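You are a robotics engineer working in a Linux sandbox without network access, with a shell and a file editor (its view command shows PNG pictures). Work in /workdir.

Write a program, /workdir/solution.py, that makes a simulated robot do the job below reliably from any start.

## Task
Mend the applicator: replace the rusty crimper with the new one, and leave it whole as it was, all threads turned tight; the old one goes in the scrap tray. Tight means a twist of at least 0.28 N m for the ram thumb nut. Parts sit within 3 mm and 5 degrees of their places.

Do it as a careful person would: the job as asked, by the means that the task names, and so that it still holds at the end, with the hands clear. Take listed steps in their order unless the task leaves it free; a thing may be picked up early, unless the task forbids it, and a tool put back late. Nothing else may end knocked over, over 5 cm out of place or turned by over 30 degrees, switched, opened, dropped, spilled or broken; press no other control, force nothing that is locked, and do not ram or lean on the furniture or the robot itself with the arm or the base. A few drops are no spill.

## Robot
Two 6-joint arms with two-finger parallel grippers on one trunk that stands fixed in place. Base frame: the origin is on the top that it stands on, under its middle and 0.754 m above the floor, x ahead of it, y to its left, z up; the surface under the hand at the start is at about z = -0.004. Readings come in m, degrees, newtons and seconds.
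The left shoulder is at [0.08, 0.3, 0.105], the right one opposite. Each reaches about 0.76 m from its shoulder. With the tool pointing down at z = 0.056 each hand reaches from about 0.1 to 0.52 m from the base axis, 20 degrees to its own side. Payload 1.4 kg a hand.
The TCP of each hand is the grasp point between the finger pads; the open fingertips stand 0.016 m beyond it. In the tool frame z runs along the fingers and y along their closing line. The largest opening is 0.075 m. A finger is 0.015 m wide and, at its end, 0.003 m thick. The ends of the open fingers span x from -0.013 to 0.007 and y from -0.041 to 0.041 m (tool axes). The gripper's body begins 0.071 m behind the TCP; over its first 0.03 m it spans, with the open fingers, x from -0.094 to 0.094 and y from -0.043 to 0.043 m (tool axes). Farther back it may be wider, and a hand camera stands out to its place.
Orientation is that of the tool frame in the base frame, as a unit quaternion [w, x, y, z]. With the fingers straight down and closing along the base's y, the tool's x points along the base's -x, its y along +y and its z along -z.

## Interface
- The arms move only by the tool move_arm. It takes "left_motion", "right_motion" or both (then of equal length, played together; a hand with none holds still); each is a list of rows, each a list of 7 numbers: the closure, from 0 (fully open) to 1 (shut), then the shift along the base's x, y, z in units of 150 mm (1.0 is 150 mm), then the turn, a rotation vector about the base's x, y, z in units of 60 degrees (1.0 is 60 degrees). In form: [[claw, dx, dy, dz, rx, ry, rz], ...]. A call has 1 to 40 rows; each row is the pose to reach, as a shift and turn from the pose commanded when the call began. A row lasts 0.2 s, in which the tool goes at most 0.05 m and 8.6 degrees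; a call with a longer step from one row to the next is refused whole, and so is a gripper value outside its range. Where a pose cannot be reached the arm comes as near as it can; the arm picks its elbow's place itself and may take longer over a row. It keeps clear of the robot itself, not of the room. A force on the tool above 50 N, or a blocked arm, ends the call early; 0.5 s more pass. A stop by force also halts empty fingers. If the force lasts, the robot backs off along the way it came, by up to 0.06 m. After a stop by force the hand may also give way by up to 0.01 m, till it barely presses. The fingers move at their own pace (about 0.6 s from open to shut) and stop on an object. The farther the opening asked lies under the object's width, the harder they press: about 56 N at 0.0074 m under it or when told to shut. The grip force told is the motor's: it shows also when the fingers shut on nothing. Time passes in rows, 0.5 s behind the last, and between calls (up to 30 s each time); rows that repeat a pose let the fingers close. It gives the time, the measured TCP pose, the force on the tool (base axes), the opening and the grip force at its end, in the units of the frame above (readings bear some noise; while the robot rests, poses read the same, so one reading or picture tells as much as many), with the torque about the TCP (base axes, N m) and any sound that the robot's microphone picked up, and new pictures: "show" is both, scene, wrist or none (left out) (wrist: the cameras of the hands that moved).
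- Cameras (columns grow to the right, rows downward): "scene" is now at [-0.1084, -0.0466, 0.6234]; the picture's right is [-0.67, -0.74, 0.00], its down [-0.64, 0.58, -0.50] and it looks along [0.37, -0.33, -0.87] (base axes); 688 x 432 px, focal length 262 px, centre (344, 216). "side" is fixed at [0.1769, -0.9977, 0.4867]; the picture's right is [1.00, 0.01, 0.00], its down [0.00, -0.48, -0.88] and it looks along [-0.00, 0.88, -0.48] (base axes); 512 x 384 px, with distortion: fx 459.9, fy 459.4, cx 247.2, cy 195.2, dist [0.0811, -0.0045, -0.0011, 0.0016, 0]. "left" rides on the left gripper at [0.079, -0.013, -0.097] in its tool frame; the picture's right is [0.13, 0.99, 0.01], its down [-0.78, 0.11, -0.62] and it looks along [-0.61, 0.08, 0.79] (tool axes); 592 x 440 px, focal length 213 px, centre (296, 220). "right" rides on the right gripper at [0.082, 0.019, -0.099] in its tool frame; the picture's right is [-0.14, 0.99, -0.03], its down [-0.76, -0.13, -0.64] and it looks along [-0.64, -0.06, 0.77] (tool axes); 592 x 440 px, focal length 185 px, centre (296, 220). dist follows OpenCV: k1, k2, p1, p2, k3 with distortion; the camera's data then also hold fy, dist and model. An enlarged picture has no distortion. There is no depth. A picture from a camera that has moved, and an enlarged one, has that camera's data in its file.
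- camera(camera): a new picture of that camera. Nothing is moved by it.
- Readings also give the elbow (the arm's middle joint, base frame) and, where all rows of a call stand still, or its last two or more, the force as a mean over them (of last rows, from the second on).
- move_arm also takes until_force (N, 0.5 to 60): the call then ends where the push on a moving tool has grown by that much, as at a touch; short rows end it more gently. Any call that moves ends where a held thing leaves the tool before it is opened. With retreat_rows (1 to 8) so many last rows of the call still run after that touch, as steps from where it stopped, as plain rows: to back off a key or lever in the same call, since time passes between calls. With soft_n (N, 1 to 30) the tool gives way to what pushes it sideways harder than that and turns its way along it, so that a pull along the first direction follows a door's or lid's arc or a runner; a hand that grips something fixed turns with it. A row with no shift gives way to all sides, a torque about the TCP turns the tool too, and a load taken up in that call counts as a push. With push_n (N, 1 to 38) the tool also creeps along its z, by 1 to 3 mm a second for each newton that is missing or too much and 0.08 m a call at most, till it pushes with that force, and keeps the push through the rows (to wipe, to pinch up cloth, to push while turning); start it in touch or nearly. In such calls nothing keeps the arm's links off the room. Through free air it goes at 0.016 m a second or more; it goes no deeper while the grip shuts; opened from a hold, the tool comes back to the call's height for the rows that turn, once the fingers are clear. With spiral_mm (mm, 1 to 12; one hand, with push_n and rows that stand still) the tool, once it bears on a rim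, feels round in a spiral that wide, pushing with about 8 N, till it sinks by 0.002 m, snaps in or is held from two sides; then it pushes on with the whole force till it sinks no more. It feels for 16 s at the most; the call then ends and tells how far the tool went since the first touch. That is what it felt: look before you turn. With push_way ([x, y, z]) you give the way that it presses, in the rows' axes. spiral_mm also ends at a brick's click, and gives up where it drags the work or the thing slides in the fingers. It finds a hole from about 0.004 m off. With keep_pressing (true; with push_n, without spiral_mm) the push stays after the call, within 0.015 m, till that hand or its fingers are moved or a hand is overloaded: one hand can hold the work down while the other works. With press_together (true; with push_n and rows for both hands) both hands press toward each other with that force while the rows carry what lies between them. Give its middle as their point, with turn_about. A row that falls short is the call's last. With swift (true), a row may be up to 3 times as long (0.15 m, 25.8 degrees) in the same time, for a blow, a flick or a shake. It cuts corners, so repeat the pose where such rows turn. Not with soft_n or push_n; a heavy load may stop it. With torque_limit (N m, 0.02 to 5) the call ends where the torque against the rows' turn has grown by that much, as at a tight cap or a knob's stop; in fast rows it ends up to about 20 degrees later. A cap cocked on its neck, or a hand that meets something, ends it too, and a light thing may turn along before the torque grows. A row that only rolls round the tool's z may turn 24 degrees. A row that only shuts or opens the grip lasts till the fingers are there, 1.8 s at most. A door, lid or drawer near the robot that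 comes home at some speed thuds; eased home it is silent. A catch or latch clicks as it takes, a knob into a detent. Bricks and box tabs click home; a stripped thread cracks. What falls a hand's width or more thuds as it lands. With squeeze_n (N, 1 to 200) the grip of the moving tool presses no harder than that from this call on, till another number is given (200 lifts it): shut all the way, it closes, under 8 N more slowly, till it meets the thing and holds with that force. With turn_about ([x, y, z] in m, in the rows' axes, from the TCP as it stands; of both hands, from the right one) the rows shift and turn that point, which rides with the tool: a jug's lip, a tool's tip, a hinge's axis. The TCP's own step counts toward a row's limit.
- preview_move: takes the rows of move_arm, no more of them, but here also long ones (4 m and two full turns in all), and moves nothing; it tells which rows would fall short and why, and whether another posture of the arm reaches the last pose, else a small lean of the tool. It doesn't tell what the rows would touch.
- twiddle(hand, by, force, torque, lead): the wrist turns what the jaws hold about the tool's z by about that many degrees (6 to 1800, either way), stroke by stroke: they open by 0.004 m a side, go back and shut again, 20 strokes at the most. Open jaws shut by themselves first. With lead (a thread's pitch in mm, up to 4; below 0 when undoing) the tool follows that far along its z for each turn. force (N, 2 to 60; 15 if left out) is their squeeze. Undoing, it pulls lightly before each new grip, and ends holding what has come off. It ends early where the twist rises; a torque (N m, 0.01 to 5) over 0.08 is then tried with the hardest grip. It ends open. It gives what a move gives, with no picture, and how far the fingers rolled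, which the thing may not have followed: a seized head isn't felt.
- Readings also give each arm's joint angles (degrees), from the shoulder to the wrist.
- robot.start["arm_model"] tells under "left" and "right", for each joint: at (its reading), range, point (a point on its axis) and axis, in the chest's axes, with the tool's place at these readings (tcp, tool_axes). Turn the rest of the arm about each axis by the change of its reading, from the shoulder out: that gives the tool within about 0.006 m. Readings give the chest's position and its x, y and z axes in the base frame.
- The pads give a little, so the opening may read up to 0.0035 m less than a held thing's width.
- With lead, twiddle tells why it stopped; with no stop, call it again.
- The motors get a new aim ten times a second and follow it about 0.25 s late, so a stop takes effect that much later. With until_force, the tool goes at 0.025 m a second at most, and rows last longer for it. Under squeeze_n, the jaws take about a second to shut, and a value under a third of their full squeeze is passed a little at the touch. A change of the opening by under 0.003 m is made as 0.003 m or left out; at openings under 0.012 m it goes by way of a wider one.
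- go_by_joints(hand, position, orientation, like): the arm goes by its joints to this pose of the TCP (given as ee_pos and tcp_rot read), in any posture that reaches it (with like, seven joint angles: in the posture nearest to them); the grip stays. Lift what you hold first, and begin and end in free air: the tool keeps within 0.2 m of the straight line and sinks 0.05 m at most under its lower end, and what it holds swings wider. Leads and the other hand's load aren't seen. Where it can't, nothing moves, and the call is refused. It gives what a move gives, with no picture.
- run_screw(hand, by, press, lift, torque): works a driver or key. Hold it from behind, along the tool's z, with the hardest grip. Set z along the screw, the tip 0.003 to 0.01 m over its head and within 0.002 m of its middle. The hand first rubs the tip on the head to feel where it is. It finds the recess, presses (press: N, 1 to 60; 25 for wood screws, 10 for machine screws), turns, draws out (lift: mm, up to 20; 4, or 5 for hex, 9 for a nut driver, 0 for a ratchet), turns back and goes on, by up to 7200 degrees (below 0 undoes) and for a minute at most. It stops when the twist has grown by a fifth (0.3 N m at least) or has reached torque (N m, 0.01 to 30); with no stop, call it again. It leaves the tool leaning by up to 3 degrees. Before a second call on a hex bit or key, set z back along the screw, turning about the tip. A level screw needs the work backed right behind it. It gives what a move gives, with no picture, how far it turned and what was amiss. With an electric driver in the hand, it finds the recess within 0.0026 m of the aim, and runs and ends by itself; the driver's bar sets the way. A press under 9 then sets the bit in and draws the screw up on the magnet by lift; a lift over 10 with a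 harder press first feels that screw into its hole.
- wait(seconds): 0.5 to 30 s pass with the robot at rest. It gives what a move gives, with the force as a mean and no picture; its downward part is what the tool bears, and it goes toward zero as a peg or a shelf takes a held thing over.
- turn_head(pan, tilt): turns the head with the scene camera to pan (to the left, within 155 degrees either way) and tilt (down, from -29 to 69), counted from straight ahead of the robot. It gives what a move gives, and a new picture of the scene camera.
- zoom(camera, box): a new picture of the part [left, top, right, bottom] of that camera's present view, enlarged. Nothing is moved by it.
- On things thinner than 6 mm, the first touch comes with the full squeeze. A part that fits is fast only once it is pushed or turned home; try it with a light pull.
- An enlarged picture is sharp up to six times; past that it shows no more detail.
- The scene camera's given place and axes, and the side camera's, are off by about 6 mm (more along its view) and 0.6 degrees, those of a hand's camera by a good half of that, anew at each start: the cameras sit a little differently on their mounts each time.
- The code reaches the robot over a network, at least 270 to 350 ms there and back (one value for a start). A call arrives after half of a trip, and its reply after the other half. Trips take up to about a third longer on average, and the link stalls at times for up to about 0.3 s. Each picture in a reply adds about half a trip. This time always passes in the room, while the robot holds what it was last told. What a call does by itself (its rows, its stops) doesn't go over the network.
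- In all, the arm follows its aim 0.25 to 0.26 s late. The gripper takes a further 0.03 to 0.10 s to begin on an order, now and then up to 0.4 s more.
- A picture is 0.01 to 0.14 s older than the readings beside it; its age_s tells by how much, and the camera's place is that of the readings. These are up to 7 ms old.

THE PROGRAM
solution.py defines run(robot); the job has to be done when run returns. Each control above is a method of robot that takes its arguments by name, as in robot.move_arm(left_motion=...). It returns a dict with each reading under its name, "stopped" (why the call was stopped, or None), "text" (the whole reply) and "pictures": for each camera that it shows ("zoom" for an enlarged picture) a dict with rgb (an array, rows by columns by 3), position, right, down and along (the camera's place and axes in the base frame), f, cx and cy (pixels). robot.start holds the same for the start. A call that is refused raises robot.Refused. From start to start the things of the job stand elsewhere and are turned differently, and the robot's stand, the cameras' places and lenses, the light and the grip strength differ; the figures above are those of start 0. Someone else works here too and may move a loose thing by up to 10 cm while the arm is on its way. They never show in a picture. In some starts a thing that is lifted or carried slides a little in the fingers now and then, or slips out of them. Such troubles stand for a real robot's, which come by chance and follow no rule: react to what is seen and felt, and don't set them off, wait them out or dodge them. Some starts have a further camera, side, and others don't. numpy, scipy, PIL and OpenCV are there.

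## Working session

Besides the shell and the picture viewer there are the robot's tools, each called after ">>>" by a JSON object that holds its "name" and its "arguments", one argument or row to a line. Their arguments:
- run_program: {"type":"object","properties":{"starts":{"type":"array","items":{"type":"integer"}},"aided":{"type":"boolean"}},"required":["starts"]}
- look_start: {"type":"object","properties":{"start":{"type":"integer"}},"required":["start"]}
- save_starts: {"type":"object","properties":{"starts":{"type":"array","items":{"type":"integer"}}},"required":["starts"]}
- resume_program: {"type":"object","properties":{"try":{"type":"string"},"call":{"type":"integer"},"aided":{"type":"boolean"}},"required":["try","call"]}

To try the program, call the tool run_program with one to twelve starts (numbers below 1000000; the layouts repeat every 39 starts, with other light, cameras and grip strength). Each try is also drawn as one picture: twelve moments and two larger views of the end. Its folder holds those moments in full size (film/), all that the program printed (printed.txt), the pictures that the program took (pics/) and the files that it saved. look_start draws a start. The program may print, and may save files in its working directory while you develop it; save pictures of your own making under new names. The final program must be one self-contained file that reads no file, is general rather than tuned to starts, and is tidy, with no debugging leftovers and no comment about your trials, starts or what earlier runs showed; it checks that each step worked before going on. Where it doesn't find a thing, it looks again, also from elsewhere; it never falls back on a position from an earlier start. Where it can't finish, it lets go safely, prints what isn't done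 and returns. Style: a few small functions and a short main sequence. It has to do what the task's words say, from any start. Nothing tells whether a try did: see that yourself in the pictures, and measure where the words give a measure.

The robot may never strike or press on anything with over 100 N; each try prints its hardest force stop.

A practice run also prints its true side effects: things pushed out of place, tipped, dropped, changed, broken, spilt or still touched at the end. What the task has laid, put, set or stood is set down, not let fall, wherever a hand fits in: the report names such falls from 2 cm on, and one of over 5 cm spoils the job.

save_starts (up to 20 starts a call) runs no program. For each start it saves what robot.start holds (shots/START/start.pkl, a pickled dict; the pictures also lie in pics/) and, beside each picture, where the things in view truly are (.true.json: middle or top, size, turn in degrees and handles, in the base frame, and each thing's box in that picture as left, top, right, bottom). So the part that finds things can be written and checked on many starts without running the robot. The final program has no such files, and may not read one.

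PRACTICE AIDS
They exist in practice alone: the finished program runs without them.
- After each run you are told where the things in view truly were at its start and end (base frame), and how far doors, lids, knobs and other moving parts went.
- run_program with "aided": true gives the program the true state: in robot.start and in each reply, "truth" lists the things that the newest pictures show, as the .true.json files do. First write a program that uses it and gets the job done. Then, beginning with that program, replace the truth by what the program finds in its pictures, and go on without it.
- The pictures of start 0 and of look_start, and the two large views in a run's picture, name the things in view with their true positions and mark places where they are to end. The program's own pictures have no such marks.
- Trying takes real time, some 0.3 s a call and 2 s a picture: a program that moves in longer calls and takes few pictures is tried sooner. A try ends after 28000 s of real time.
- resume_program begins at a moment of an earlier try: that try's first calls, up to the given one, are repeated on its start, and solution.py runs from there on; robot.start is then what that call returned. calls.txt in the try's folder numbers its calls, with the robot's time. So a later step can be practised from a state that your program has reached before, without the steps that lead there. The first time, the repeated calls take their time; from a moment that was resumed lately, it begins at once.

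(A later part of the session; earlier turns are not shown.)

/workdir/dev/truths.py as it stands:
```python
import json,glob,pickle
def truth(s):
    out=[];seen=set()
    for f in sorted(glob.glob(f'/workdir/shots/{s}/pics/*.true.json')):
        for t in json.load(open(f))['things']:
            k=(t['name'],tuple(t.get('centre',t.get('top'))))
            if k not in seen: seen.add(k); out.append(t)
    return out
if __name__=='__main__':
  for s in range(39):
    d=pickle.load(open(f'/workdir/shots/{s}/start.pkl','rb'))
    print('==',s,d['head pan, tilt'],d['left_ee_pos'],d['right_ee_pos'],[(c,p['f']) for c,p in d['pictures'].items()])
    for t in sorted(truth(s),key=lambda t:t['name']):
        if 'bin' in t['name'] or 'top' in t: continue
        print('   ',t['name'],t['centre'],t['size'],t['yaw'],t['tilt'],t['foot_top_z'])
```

```bash
cd /workdir; cat > dev/t2.py <<'E'
from truths import *
for s in range(39):
    d=pickle.load(open(f'/workdir/shots/{s}/start.pkl','rb'))
    T={t['name']:t for t in truth(s) if 'centre' in t}
    names=[n for n in T if 'bin' not in n]
    g=lambda n:(T[n]['centre'],T[n]['yaw']) if n in T else None
    order=[n[:5] for n in sorted([n for n in ('rusty crimper','blue spacer','outer punch','clamp plate') if n in T],key=lambda n:T[n]['centre'][2])]
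    print(s,'side' in d['pictures'],g('clamp plate'),T['clamp plate']['size'][0],'new',g('crimper'),'rest',g('crimper rest'),'tray',g('scrap tray'),'lf',g('leaflet')[0][0],order,set(names)-{'rusty crimper','blue spacer','outer punch','clamp plate','crimper','crimper rest','scrap tray','leaflet','ram thumb nut'}, d['left_ee_pos'][:2] if abs(d['left_ee_pos'][0]-.397)>.02 else '',d['right_ee_pos'][:2] if abs(d['right_ee_pos'][0]-.397)>.02 else '')
E
cd dev; python3 t2.py
```

```text
0 True ([0.253, -0.33, 0.055], -84.0) 0.069 new ([0.174, -0.456, 0.014], -58.0) rest ([0.167, -0.452, 0.003], -87.0) tray ([0.215, -0.062, 0.009], -116.0) lf 0.52 ['rusty', 'blue ', 'outer', 'clamp'] set()  
1 True ([0.253, 0.201, 0.055], -96.0) 0.07 new ([0.331, -0.053, 0.012], 66.0) rest ([0.33, -0.061, 0.002], -120.0) tray ([0.266, 0.465, 0.011], -135.0) lf 0.54 ['rusty', 'blue ', 'outer', 'clamp'] set()  
2 True ([0.242, 0.331, 0.052], -92.0) 0.069 new ([0.302, 0.143, 0.01], 82.0) rest ([0.315, 0.13, -0.001], -108.0) tray ([0.119, 0.499, 0.007], -51.0) lf 0.521 ['rusty', 'blue ', 'outer', 'clamp'] set()  
3 True ([0.292, -0.285, 0.058], -86.0) 0.07 new ([0.344, -0.505, 0.017], -63.0) rest ([0.342, -0.501, 0.006], -63.0) tray ([0.183, -0.058, 0.012], -61.0) lf 0.537 ['rusty', 'blue ', 'outer', 'clamp'] set()  
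4 True ([0.264, 0.347, 0.059], -91.0) 0.073 new ([0.211, 0.119, 0.013], 73.0) rest ([0.201, 0.135, 0.003], -89.0) tray ([0.185, 0.623, 0.01], -84.0) lf 0.533 ['rusty', 'blue ', 'outer', 'clamp'] set()  
5 True ([0.286, 0.156, 0.053], -96.0) 0.063 new ([0.149, 0.058, 0.015], -111.0) rest ([0.15, 0.061, 0.005], -111.0) tray ([0.335, 0.423, 0.012], -60.0) lf 0.566 ['rusty', 'blue ', 'outer', 'clamp'] set()  
6 True ([0.271, -0.322, 0.059], -88.0) 0.07 new ([0.28, -0.534, 0.017], -97.0) rest ([0.281, -0.53, 0.006], -97.0) tray ([0.216, -0.086, 0.014], -134.0) lf 0.54 ['rusty', 'blue ', 'outer', 'clamp'] set()  
7 True ([0.269, -0.334, 0.05], -85.0) 0.063 new ([0.173, -0.549, 0.012], 76.0) rest ([0.16, -0.545, 0.002], -98.0) tray ([0.18, -0.051, 0.01], -100.0) lf 0.536 ['rusty', 'blue ', 'outer', 'clamp'] set()  
8 True ([0.306, 0.231, 0.051], -97.0) 0.07 new ([0.227, 0.108, 0.009], -103.0) rest ([0.213, 0.136, -0.002], -85.0) tray ([0.268, 0.519, 0.007], -96.0) lf 0.558 ['rusty', 'blue ', 'outer', 'clamp'] set()  
9 True ([0.235, 0.342, 0.049], -89.0) 0.066 new ([0.144, 0.194, 0.009], 91.0) rest ([0.149, 0.19, -0.001], -89.0) tray ([0.163, 0.658, 0.008], -142.0) lf 0.504 ['rusty', 'blue ', 'outer', 'clamp'] set()  
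10 True ([0.267, 0.295, 0.056], -91.0) 0.068 new ([0.363, 0.136, 0.016], -54.0) rest ([0.361, 0.139, 0.005], -54.0) tray ([0.21, 0.503, 0.011], -75.0) lf 0.536 ['rusty', 'blue ', 'outer', 'clamp'] set()  
11 True ([0.209, 0.364, 0.053], -86.0) 0.065 new ([0.326, 0.158, 0.014], 84.0) rest ([0.313, 0.158, 0.004], -75.0) tray ([0.234, 0.634, 0.01], -74.0) lf 0.477 ['rusty', 'blue ', 'outer', 'clamp'] set() [0.1612, 0.5377] 
12 True ([0.306, -0.293, 0.055], -84.0) 0.072 new ([0.282, -0.513, 0.011], 109.0) rest ([0.277, -0.515, 0.0], -71.0) tray ([0.147, -0.031, 0.007], -87.0) lf 0.545 ['rusty', 'blue ', 'outer', 'clamp'] set()  
13 True ([0.263, 0.305, 0.053], -89.0) 0.069 new ([0.25, 0.126, 0.011], -74.0) rest ([0.247, 0.155, 0.0], -65.0) tray ([0.358, 0.52, 0.008], -100.0) lf 0.531 ['rusty', 'blue ', 'outer', 'clamp'] set()  
14 True ([0.272, 0.298, 0.053], -93.0) 0.067 new ([0.344, 0.061, 0.012], -113.0) rest ([0.345, 0.064, 0.002], -113.0) tray ([0.136, 0.524, 0.009], -56.0) lf 0.54 ['rusty', 'blue ', 'outer', 'clamp'] set()  
15 True ([0.247, 0.335, 0.054], -91.0) 0.071 new ([0.236, 0.169, 0.01], -69.0) rest ([0.228, 0.149, 0.0], -91.0) tray ([0.229, 0.623, 0.007], -114.0) lf 0.516 ['rusty', 'blue ', 'outer', 'clamp'] set()  
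16 True ([0.255, 0.322, 0.051], -92.0) 0.066 new ([0.232, 0.108, 0.012], -77.0) rest ([0.22, 0.106, 0.001], -101.0) tray ([0.176, 0.505, 0.009], -95.0) lf 0.524 ['rusty', 'blue ', 'outer', 'clamp'] set()  
17 True ([0.25, 0.332, 0.058], -92.0) 0.072 new ([0.153, 0.237, 0.015], -113.0) rest ([0.164, 0.232, 0.004], -80.0) tray ([0.34, 0.529, 0.01], -75.0) lf 0.526 ['rusty', 'blue ', 'outer', 'clamp'] set()  
18 True ([0.248, 0.252, 0.053], -93.0) 0.068 new ([0.348, 0.013, 0.012], -101.0) rest ([0.349, 0.017, 0.001], -101.0) tray ([0.183, 0.471, 0.009], -124.0) lf 0.515 ['rusty', 'blue ', 'outer', 'clamp'] set()  
19 True ([0.251, 0.311, 0.046], -92.0) 0.065 new ([0.37, 0.205, 0.008], -99.0) rest ([0.371, 0.209, -0.002], -99.0) tray ([0.256, 0.571, 0.005], -57.0) lf 0.517 ['rusty', 'blue ', 'outer', 'clamp'] set()  
20 True ([0.268, 0.257, 0.051], -88.0) 0.067 new ([0.246, 0.081, 0.01], 125.0) rest ([0.236, 0.076, 0.0], -48.0) tray ([0.208, 0.516, 0.007], -100.0) lf 0.502 ['rusty', 'blue ', 'outer', 'clamp'] set()  
21 True ([0.236, 0.302, 0.059], -94.0) 0.072 new ([0.211, 0.105, 0.016], -116.0) rest ([0.213, 0.109, 0.005], -116.0) tray ([0.145, 0.492, 0.012], -136.0) lf 0.504 ['rusty', 'blue ', 'outer', 'clamp'] set()  
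22 True ([0.279, -0.322, 0.057], -84.0) 0.069 new ([0.368, -0.47, 0.014], -78.0) rest ([0.367, -0.475, 0.004], -95.0) tray ([0.173, -0.097, 0.012], -94.0) lf 0.547 ['rusty', 'blue ', 'outer', 'clamp'] set()  
23 True ([0.176, -0.213, 0.057], -87.0) 0.068 new ([0.24, -0.37, 0.016], -60.0) rest ([0.238, -0.367, 0.006], -60.0) tray ([0.128, 0.093, 0.014], -108.0) lf 0.45 ['rusty', 'blue ', 'outer', 'clamp'] set()  [0.3025, -0.2962]
24 True ([0.292, -0.349, 0.059], -84.0) 0.073 new ([0.392, -0.406, 0.014], -96.0) rest ([0.393, -0.402, 0.003], -96.0) tray ([0.332, -0.092, 0.011], -93.0) lf 0.559 ['rusty', 'blue ', 'outer', 'clamp'] set()  
25 True ([0.278, -0.194, 0.052], -88.0) 0.071 new ([0.348, -0.409, 0.008], -87.0) rest ([0.348, -0.405, -0.003], -87.0) tray ([0.187, 0.087, 0.005], -75.0) lf 0.518 ['rusty', 'blue ', 'outer', 'clamp'] set()  
26 True ([0.218, 0.347, 0.052], -95.0) 0.069 new ([0.231, 0.131, 0.01], -134.0) rest ([0.234, 0.134, 0.0], -134.0) tray ([0.307, 0.58, 0.008], -65.0) lf 0.486 ['rusty', 'blue ', 'outer', 'clamp'] set() [0.3051, 0.2957] 
27 True ([0.249, 0.317, 0.051], -96.0) 0.065 new ([0.109, 0.14, 0.013], -104.0) rest ([0.115, 0.135, 0.002], -75.0) tray ([0.163, 0.457, 0.011], -129.0) lf 0.516 ['rusty', 'blue ', 'outer', 'clamp'] set()  
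28 True ([0.294, 0.175, 0.051], -95.0) 0.067 new ([0.255, -0.052, 0.01], -65.0) rest ([0.253, -0.049, 0.0], -65.0) tray ([0.37, 0.39, 0.008], -95.0) lf 0.561 ['rusty', 'blue ', 'outer', 'clamp'] set()  
29 True ([0.216, 0.221, 0.054], -89.0) 0.073 new ([0.05, 0.136, 0.009], -71.0) rest ([0.049, 0.14, -0.002], -71.0) tray ([0.11, 0.484, 0.006], -141.0) lf 0.488 ['rusty', 'blue ', 'outer', 'clamp'] set() [0.3056, 0.2954] 
30 True ([0.229, 0.348, 0.055], -86.0) 0.07 new ([0.332, 0.124, 0.013], -84.0) rest ([0.332, 0.128, 0.002], -84.0) tray ([0.158, 0.648, 0.009], -70.0) lf 0.49 ['rusty', 'blue ', 'outer', 'clamp'] set() [0.1873, 0.6259] 
31 True ([0.267, 0.172, 0.061], -94.0) 0.074 new ([0.306, -0.021, 0.014], -130.0) rest ([0.308, -0.018, 0.004], -130.0) tray ([0.326, 0.417, 0.011], -128.0) lf 0.565 ['rusty', 'blue ', 'outer', 'clamp'] set()  
32 True ([0.233, 0.315, 0.053], -95.0) 0.07 new ([0.295, 0.148, 0.011], 65.0) rest ([0.295, 0.165, 0.0], -116.0) tray ([0.146, 0.466, 0.009], -127.0) lf 0.5 ['rusty', 'blue ', 'outer', 'clamp'] set()  
33 True ([0.288, 0.153, 0.051], -96.0) 0.067 new ([0.126, 0.058, 0.012], -100.0) rest ([0.135, 0.057, 0.001], -72.0) tray ([0.335, 0.398, 0.009], -86.0) lf 0.556 ['rusty', 'blue ', 'outer', 'clamp'] set()  
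34 True ([0.245, 0.334, 0.045], -92.0) 0.064 new ([0.212, 0.073, 0.007], -99.0) rest ([0.21, 0.087, -0.003], -91.0) tray ([0.174, 0.554, 0.004], -125.0) lf 0.447 ['rusty', 'blue ', 'outer', 'clamp'] set() [0.2997, 0.2959] 
35 True ([0.272, 0.357, 0.055], -92.0) 0.068 new ([0.242, 0.191, 0.014], -120.0) rest ([0.244, 0.195, 0.003], -120.0) tray ([0.177, 0.584, 0.01], -102.0) lf 0.559 ['rusty', 'blue ', 'outer', 'clamp'] set()  
36 True ([0.238, 0.357, 0.061], -96.0) 0.072 new ([0.292, 0.128, 0.016], 125.0) rest ([0.279, 0.147, 0.006], -95.0) tray ([0.309, 0.591, 0.013], -67.0) lf 0.505 ['rusty', 'blue ', 'outer', 'clamp'] set()  
37 True ([0.245, -0.328, 0.061], -92.0) 0.073 new ([0.146, -0.471, 0.015], -81.0) rest ([0.16, -0.473, 0.005], -72.0) tray ([0.124, -0.033, 0.014], -86.0) lf 0.425 ['rusty', 'blue ', 'outer', 'clamp'] set()  [0.3044, -0.2958]
38 True ([0.247, 0.341, 0.054], -92.0) 0.068 new ([0.13, 0.173, 0.014], -89.0) rest ([0.118, 0.178, 0.003], -90.0) tray ([0.292, 0.621, 0.011], -106.0) lf 0.516 ['rusty', 'blue ', 'outer', 'clamp'] set()  
```

```bash
cd /workdir; python3 -c "
from PIL import Image
for cam,(w,h) in (('scene',(688,432)),('side',(512,384))):
    W=Image.new('RGB',(w*3,h*3))
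    for i in range(9):
        W.paste(Image.open(f'shots/{i}/pics/000_{cam}.png'),(i%3*w,i//3*h))
    W.save(f'dev/m_{cam}.png')
"; python3 -c "import cv2,scipy,numpy;print(cv2.__version__,scipy.__version__,numpy.__version__)"; python3 -c "import torch" ; python3 -c "import matplotlib"; python3 -c "import sklearn"; which gcc cc
```

```text
4.12.0 1.16.1 2.3.5Traceback (most recent call last):
  File "<string>", line 1, in <module>
    import torch
ModuleNotFoundError: No module named 'torch'
Traceback (most recent call last):
  File "<string>", line 1, in <module>
    import matplotlib
ModuleNotFoundError: No module named 'matplotlib'
Traceback (most recent call last):
  File "<string>", line 1, in <module>
    import sklearn
ModuleNotFoundError: No module named 'sklearn'
which: no gcc in (/usr/local/sbin:/usr/local/bin:/usr/sbin:/usr/bin:/sbin:/bin)
which: no cc in (/usr/local/sbin:/usr/local/bin:/usr/sbin:/usr/bin:/sbin:/bin)
```

View /workdir/dev/m_scene.png

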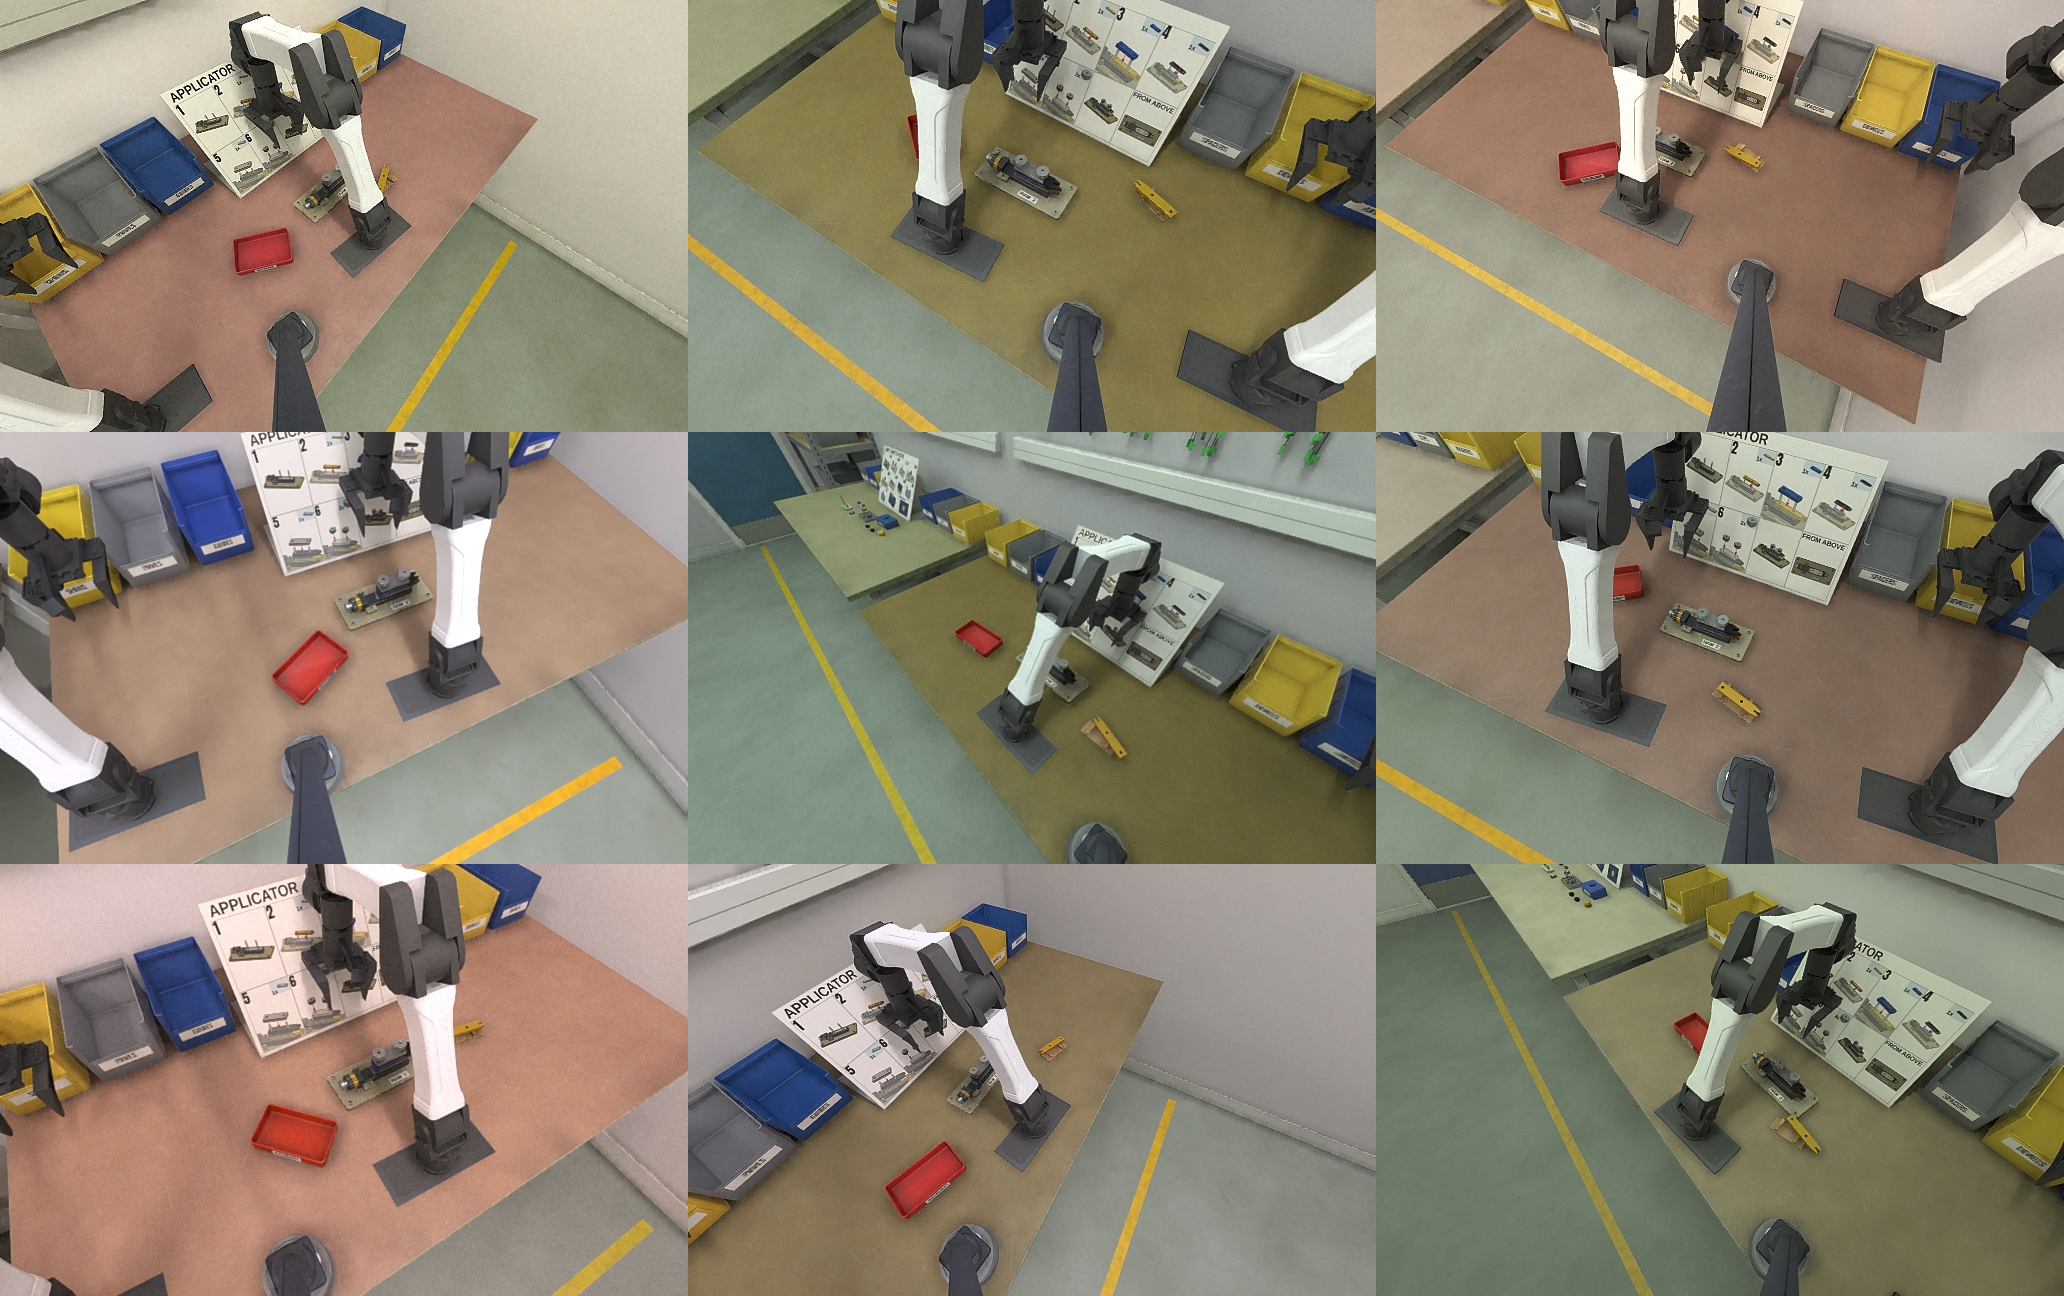

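View /workdir/dev/m_side.png

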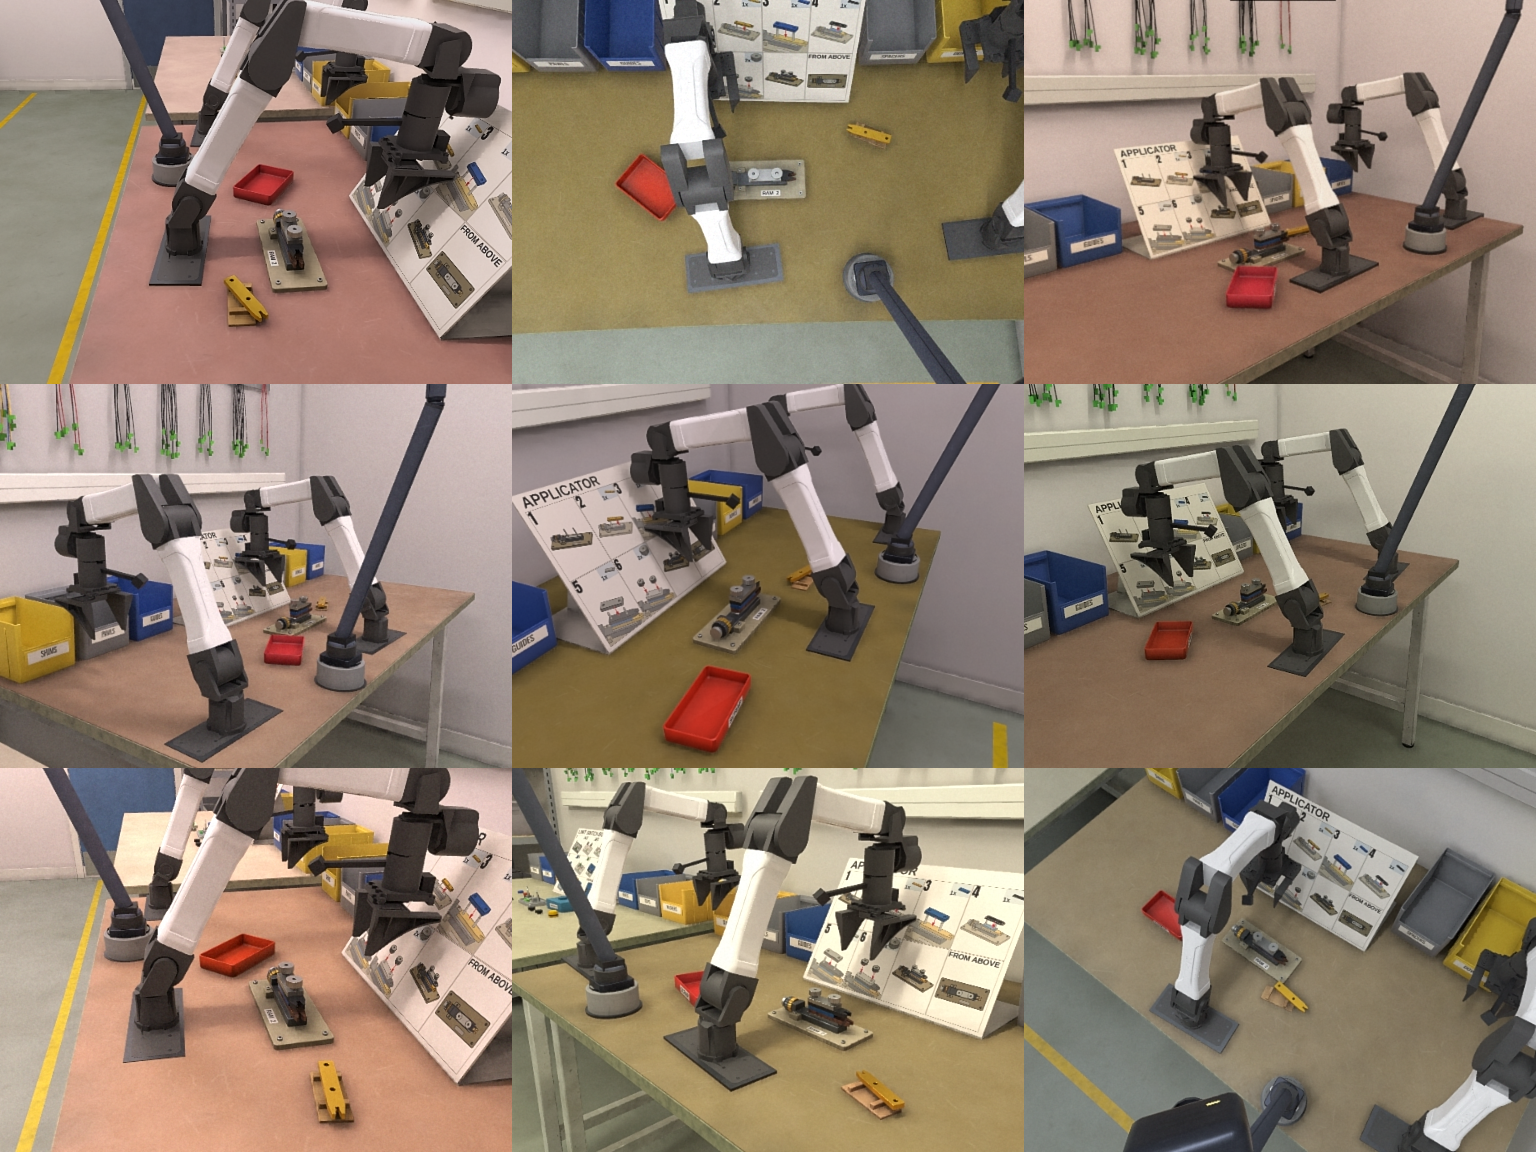

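```bash
cd /workdir; cat > solution.py <<'E'
import numpy as np, os, sys
def proj(p,X):
    d=np.array(X)-p['position']; z=d@p['along']
    return np.array([p['cx']+p['f']*(d@p['right'])/z,p['cy']+p['f']*(d@p['down'])/z])
def run(robot):
    s=robot.start
    print(os.getcwd(), [k for k in s])
    T={t['name']:t for t in (s['truth']['things'] if isinstance(s['truth'],dict) else s['truth']) if 'centre' in t}
    for cam in ('scene','side'):
        p=s['pictures'][cam]; h,w=p['rgb'].shape[:2]
        for n,k in (('blue spacer',5),('crimper',6),('leaflet',2)):
            u,v=proj(p,T[n]['centre'])
            u=np.clip(u,w/k/2,w-w/k/2);v=np.clip(v,h/k/2,h-h/k/2)
            r=robot.zoom(camera=cam,box=[int(u-w/k/2),int(v-h/k/2),int(u+w/k/2),int(v+h/k/2)])
            q=r['pictures']['zoom']
            print(cam,n,q['rgb'].shape,q['f'],q['cx'],q['cy'],r['text'][:300])
E
```

```text
(no output)
```

>>> {"name": "run_program", "arguments": {
  "starts": [1,4,7],
  "aided": true
}}

```text
start 1: the program ran to its end; ended at 3 s after 6 calls; force stops 0; side effects: none; picture: runs/003_start1/film.png
truly, at the start (base frame, m): crimper middle [0.331, -0.053, 0.012], turned 66.0 degrees; blue spacer middle [0.253, 0.201, 0.039], turned -96.0 degrees; outer punch middle [0.252, 0.187, 0.047], turned -96.0 degrees; clamp plate middle [0.253, 0.201, 0.055], turned -96.0 degrees; ram thumb nut middle [0.255, 0.227, 0.068], turned -73.0 degrees; ram thumb nut middle [0.25, 0.175, 0.067], turned -96.0 degrees; rusty crimper middle [0.251, 0.184, 0.031], turned -96.0 degrees; scrap tray top [0.266, 0.465, 0.0], turned -135.0 degrees; leaflet middle [0.54, 0.169, 0.125], turned -98.0 degrees; dowels bin middle [0.59, -0.302, 0.06], turned -95.0 degrees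; scrap tray middle [0.266, 0.465, 0.011], turned -135.0 degrees; anvils bin middle [0.575, -0.463, 0.06], turned -95.0 degrees; crimper rest middle [0.33, -0.061, 0.002], turned -120.0 degrees; spacers bin middle [0.606, -0.141, 0.06], turned -96.0 degrees; guides bin middle [0.666, 0.468, 0.06], turned -96.0 degrees
truly, at the end (base frame, m): crimper middle [0.331, -0.053, 0.012], turned 66.0 degrees; blue spacer middle [0.253, 0.201, 0.039], turned -96.0 degrees; outer punch middle [0.252, 0.187, 0.047], turned -96.0 degrees; clamp plate middle [0.253, 0.201, 0.055], turned -96.0 degrees; ram thumb nut middle [0.255, 0.227, 0.068], turned -73.0 degrees; ram thumb nut middle [0.25, 0.175, 0.067], turned -96.0 degrees; rusty crimper middle [0.251, 0.184, 0.031], turned -96.0 degrees; scrap tray top [0.266, 0.465, 0.0], turned -135.0 degrees; leaflet middle [0.54, 0.169, 0.125], turned -98.0 degrees; dowels bin middle [0.59, -0.302, 0.06], turned -95.0 degrees; scrap tray middle [0.266, 0.465, 0.011], turned -135.0 degrees; anvils bin middle [0.575, -0.463, 0.06], turned -95.0 degrees; crimper rest middle [0.33, -0.061, 0.002], turned -120.0 degrees; spacers bin middle [0.606, -0.141, 0.06], turned -96.0 degrees; guides bin middle [0.666, 0.468, 0.06], turned -96.0 degrees
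/workdir/runs/003_start1 ['stopped', 'text', 'clock', 'left_ee_pos', 'left_tcp_rot', 'left_force', 'left_ft_torque', 'left_finger_gap', 'left_grip_force', 'left_joint angles', 'left_elbow', 'right_ee_pos', 'right_tcp_rot', 'right_force', 'right_ft_torque', 'right_finger_gap', 'right_grip_force', 'right_joint angles', 'right_elbow', 'chest position', 'chest axes', 'head pan, tilt', 'truth', 'pictures', 'arm_model']
scene blue spacer (432, 688, 3) 1641.3 353.9 417.1 4.97 times; it has an f, cx and cy of its own
scene crimper (432, 688, 3) 1977.4 -382.9 323.7 5.98 times; it has an f, cx and cy of its own
scene leaflet (432, 688, 3) 661.1 210.0 432.0 2.00 times; it has an f, cx and cy of its own
side blue spacer (384, 512, 3) 2340.4 330.1 274.2 5.03 times; it has an f, cx and cy of its own
side crimper (384, 512, 3) 2800.9 -261.7 547.4 6.01 times; it has an f, cx and cy of its own
side leaflet (384, 512, 3) 938.4 291.1 387.3 2.02 times; it has an f, cx and cy of its own

start 4: the program ran to its end; ended at 3 s after 6 calls; force stops 0; side effects: none; picture: runs/003_start4/film.png
truly, at the start (base frame, m): crimper middle [0.211, 0.119, 0.013], turned 73.0 degrees; blue spacer middle [0.264, 0.347, 0.042], turned -91.0 degrees; outer punch middle [0.264, 0.332, 0.051], turned -91.0 degrees; clamp plate middle [0.264, 0.347, 0.059], turned -91.0 degrees; ram thumb nut middle [0.265, 0.373, 0.071], turned -91.0 degrees; ram thumb nut middle [0.264, 0.32, 0.072], turned 29.0 degrees; rusty crimper middle [0.264, 0.328, 0.034], turned -91.0 degrees; scrap tray top [0.185, 0.623, 0.001], turned -84.0 degrees; leaflet middle [0.533, 0.344, 0.139], turned -91.0 degrees; anvils bin middle [0.641, -0.287, 0.057], turned -90.0 degrees; crimper rest middle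 [0.201, 0.135, 0.003], turned -89.0 degrees; dowels bin middle [0.644, -0.125, 0.057], turned -90.0 degrees; spacers bin middle [0.646, 0.037, 0.057], turned -91.0 degrees; scrap tray middle [0.185, 0.623, 0.01], turned -84.0 degrees; guides bin middle [0.653, 0.649, 0.057], turned -91.0 degrees
truly, at the end (base frame, m): crimper middle [0.211, 0.119, 0.013], turned 73.0 degrees; blue spacer middle [0.264, 0.347, 0.042], turned -91.0 degrees; outer punch middle [0.264, 0.332, 0.051], turned -91.0 degrees; clamp plate middle [0.264, 0.347, 0.059], turned -91.0 degrees; ram thumb nut middle [0.265, 0.373, 0.071], turned -91.0 degrees; ram thumb nut middle [0.264, 0.32, 0.072], turned 29.0 degrees; rusty crimper middle [0.264, 0.328, 0.034], turned -91.0 degrees; scrap tray top [0.185, 0.623, 0.001], turned -84.0 degrees; leaflet middle [0.533, 0.344, 0.139], turned -91.0 degrees; anvils bin middle [0.641, -0.287, 0.057], turned -90.0 degrees; crimper rest middle [0.201, 0.135, 0.003], turned -89.0 degrees; dowels bin middle [0.644, -0.125, 0.057], turned -90.0 degrees; spacers bin middle [0.646, 0.037, 0.057], turned -91.0 degrees; scrap tray middle [0.185, 0.623, 0.01], turned -84.0 degrees; guides bin middle [0.653, 0.649, 0.057], turned -91.0 degrees
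/workdir/runs/003_start4 ['stopped', 'text', 'clock', 'left_ee_pos', 'left_tcp_rot', 'left_force', 'left_ft_torque', 'left_finger_gap', 'left_grip_force', 'left_joint angles', 'left_elbow', 'right_ee_pos', 'right_tcp_rot', 'right_force', 'right_ft_torque', 'right_finger_gap', 'right_grip_force', 'right_joint angles', 'right_elbow', 'chest position', 'chest axes', 'head pan, tilt', 'truth', 'pictures', 'arm_model']
scene blue spacer (432, 688, 3) 1292.4 239.3 141.2 4.99 times; it has an f, cx and cy of its own
scene crimper (432, 688, 3) 1550.9 -95.7 -298.5 5.98 times; it has an f, cx and cy of its own
scene leaflet (432, 688, 3) 518.5 178.0 320.0 2.00 times; it has an f, cx and cy of its own
side blue spacer (384, 512, 3) 2254.4 383.0 106.3 4.98 times; it has an f, cx and cy of its own
side crimper (384, 512, 3) 2713.4 56.1 247.7 5.99 times; it has an f, cx and cy of its own
side leaflet (384, 512, 3) 907.9 502.9 280.2 2.00 times; it has an f, cx and cy of its own

start 7: the program ran to its end; ended at 3 s after 6 calls; force stops 0; side effects: none; picture: runs/003_start7/film.png
truly, at the start (base frame, m): crimper middle [0.173, -0.549, 0.012], turned 76.0 degrees; blue spacer middle [0.269, -0.334, 0.035], turned -85.0 degrees; outer punch middle [0.27, -0.347, 0.042], turned -85.0 degrees; clamp plate middle [0.269, -0.334, 0.05], turned -85.0 degrees; ram thumb nut middle [0.267, -0.311, 0.061], turned -80.0 degrees; ram thumb nut middle [0.271, -0.358, 0.061], turned -60.0 degrees; rusty crimper middle [0.27, -0.35, 0.027], turned -85.0 degrees; scrap tray top [0.18, -0.051, 0.0], turned -100.0 degrees; leaflet middle [0.536, -0.31, 0.132], turned -85.0 degrees; shims bin middle [0.593, 0.328, 0.056], turned -85.0 degrees; pawls bin middle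 [0.608, 0.167, 0.056], turned -85.0 degrees; scrap tray middle [0.18, -0.051, 0.01], turned -100.0 degrees; crimper rest middle [0.16, -0.545, 0.002], turned -98.0 degrees; guides bin middle [0.623, 0.005, 0.056], turned -85.0 degrees; washers bin middle [0.563, 0.637, 0.056], turned -84.0 degrees; spacers bin middle [0.681, -0.604, 0.056], turned -85.0 degrees
truly, at the end (base frame, m): crimper middle [0.173, -0.549, 0.012], turned 76.0 degrees; blue spacer middle [0.269, -0.334, 0.035], turned -85.0 degrees; outer punch middle [0.27, -0.347, 0.042], turned -85.0 degrees; clamp plate middle [0.269, -0.334, 0.05], turned -85.0 degrees; ram thumb nut middle [0.267, -0.311, 0.061], turned -80.0 degrees; ram thumb nut middle [0.271, -0.358, 0.061], turned -60.0 degrees; rusty crimper middle [0.27, -0.35, 0.027], turned -85.0 degrees; scrap tray top [0.18, -0.051, 0.0], turned -100.0 degrees; leaflet middle [0.536, -0.31, 0.132], turned -85.0 degrees; shims bin middle [0.593, 0.328, 0.056], turned -85.0 degrees; pawls bin middle [0.608, 0.167, 0.056], turned -85.0 degrees; scrap tray middle [0.18, -0.051, 0.01], turned -100.0 degrees; crimper rest middle [0.16, -0.545, 0.002], turned -98.0 degrees; guides bin middle [0.623, 0.005, 0.056], turned -85.0 degrees; washers bin middle [0.563, 0.637, 0.056], turned -84.0 degrees; spacers bin middle [0.681, -0.604, 0.056], turned -85.0 degrees
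/workdir/runs/003_start7 ['stopped', 'text', 'clock', 'left_ee_pos', 'left_tcp_rot', 'left_force', 'left_ft_torque', 'left_finger_gap', 'left_grip_force', 'left_joint angles', 'left_elbow', 'right_ee_pos', 'right_tcp_rot', 'right_force', 'right_ft_torque', 'right_finger_gap', 'right_grip_force', 'right_joint angles', 'right_elbow', 'chest position', 'chest axes', 'head pan, tilt', 'truth', 'pictures', 'arm_model']
scene blue spacer (432, 688, 3) 1350.1 622.7 266.2 5.02 times; it has an f, cx and cy of its own
scene crimper (432, 688, 3) 1608.4 245.3 431.4 5.98 times; it has an f, cx and cy of its own
scene leaflet (432, 688, 3) 537.7 622.0 358.0 2.00 times; it has an f, cx and cy of its own
side blue spacer (384, 512, 3) 2538.8 -20.2 -30.1 5.00 times; it has an f, cx and cy of its own
side crimper (384, 512, 3) 3070.2 -402.9 -540.0 6.04 times; it has an f, cx and cy of its own
side leaflet (384, 512, 3) 1020.0 8.6 253.4 2.01 times; it has an f, cx and cy of its own
```

```bash
cd /workdir; ls runs/003_start1 runs/003_start1/pics; cat runs/003_start1/calls.txt; cat > dev/mont.py <<'E'
import sys
from PIL import Image
def mont(files,out,cols=2,scale=1.0):
    ims=[Image.open(f).convert('RGB') if isinstance(f,str) else Image.fromarray(f) for f in files]
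    ims=[i.resize((int(i.width*scale),int(i.height*scale)),Image.LANCZOS) if scale!=1 else i for i in ims]
    w=max(i.width for i in ims);h=max(i.height for i in ims)
    W=Image.new('RGB',(w*cols,h*((len(ims)+cols-1)//cols)))
    for k,i in enumerate(ims): W.paste(i,(k%cols*w,k//cols*h))
    W.save(out)
if __name__=='__main__':
    mont(sys.argv[3:],'/workdir/dev/m.png',int(sys.argv[1]),float(sys.argv[2]))
E
python3 dev/mont.py 3 1 runs/003_start1/pics/00[1245]_zoom.png runs/003_start4/pics/00[2456]_zoom.png runs/003_start7/pics/004_zoom.png
```

```text
runs/003_start1:
calls.txt
film
film.png
pics
printed.txt
solution.py

runs/003_start1/pics:
000_left.json
000_left.png
000_right.json
000_right.png
000_scene.json
000_scene.png
000_side.json
000_side.png
001_zoom.json
001_zoom.png
002_zoom.json
002_zoom.png
003_zoom.json
003_zoom.png
004_zoom.json
004_zoom.png
005_zoom.json
005_zoom.png
006_zoom.json
006_zoom.png
1 0.2 s zoom
2 0.7 s zoom
3 1.2 s zoom
4 1.8 s zoom
5 2.3 s zoom
6 2.8 s zoom
```

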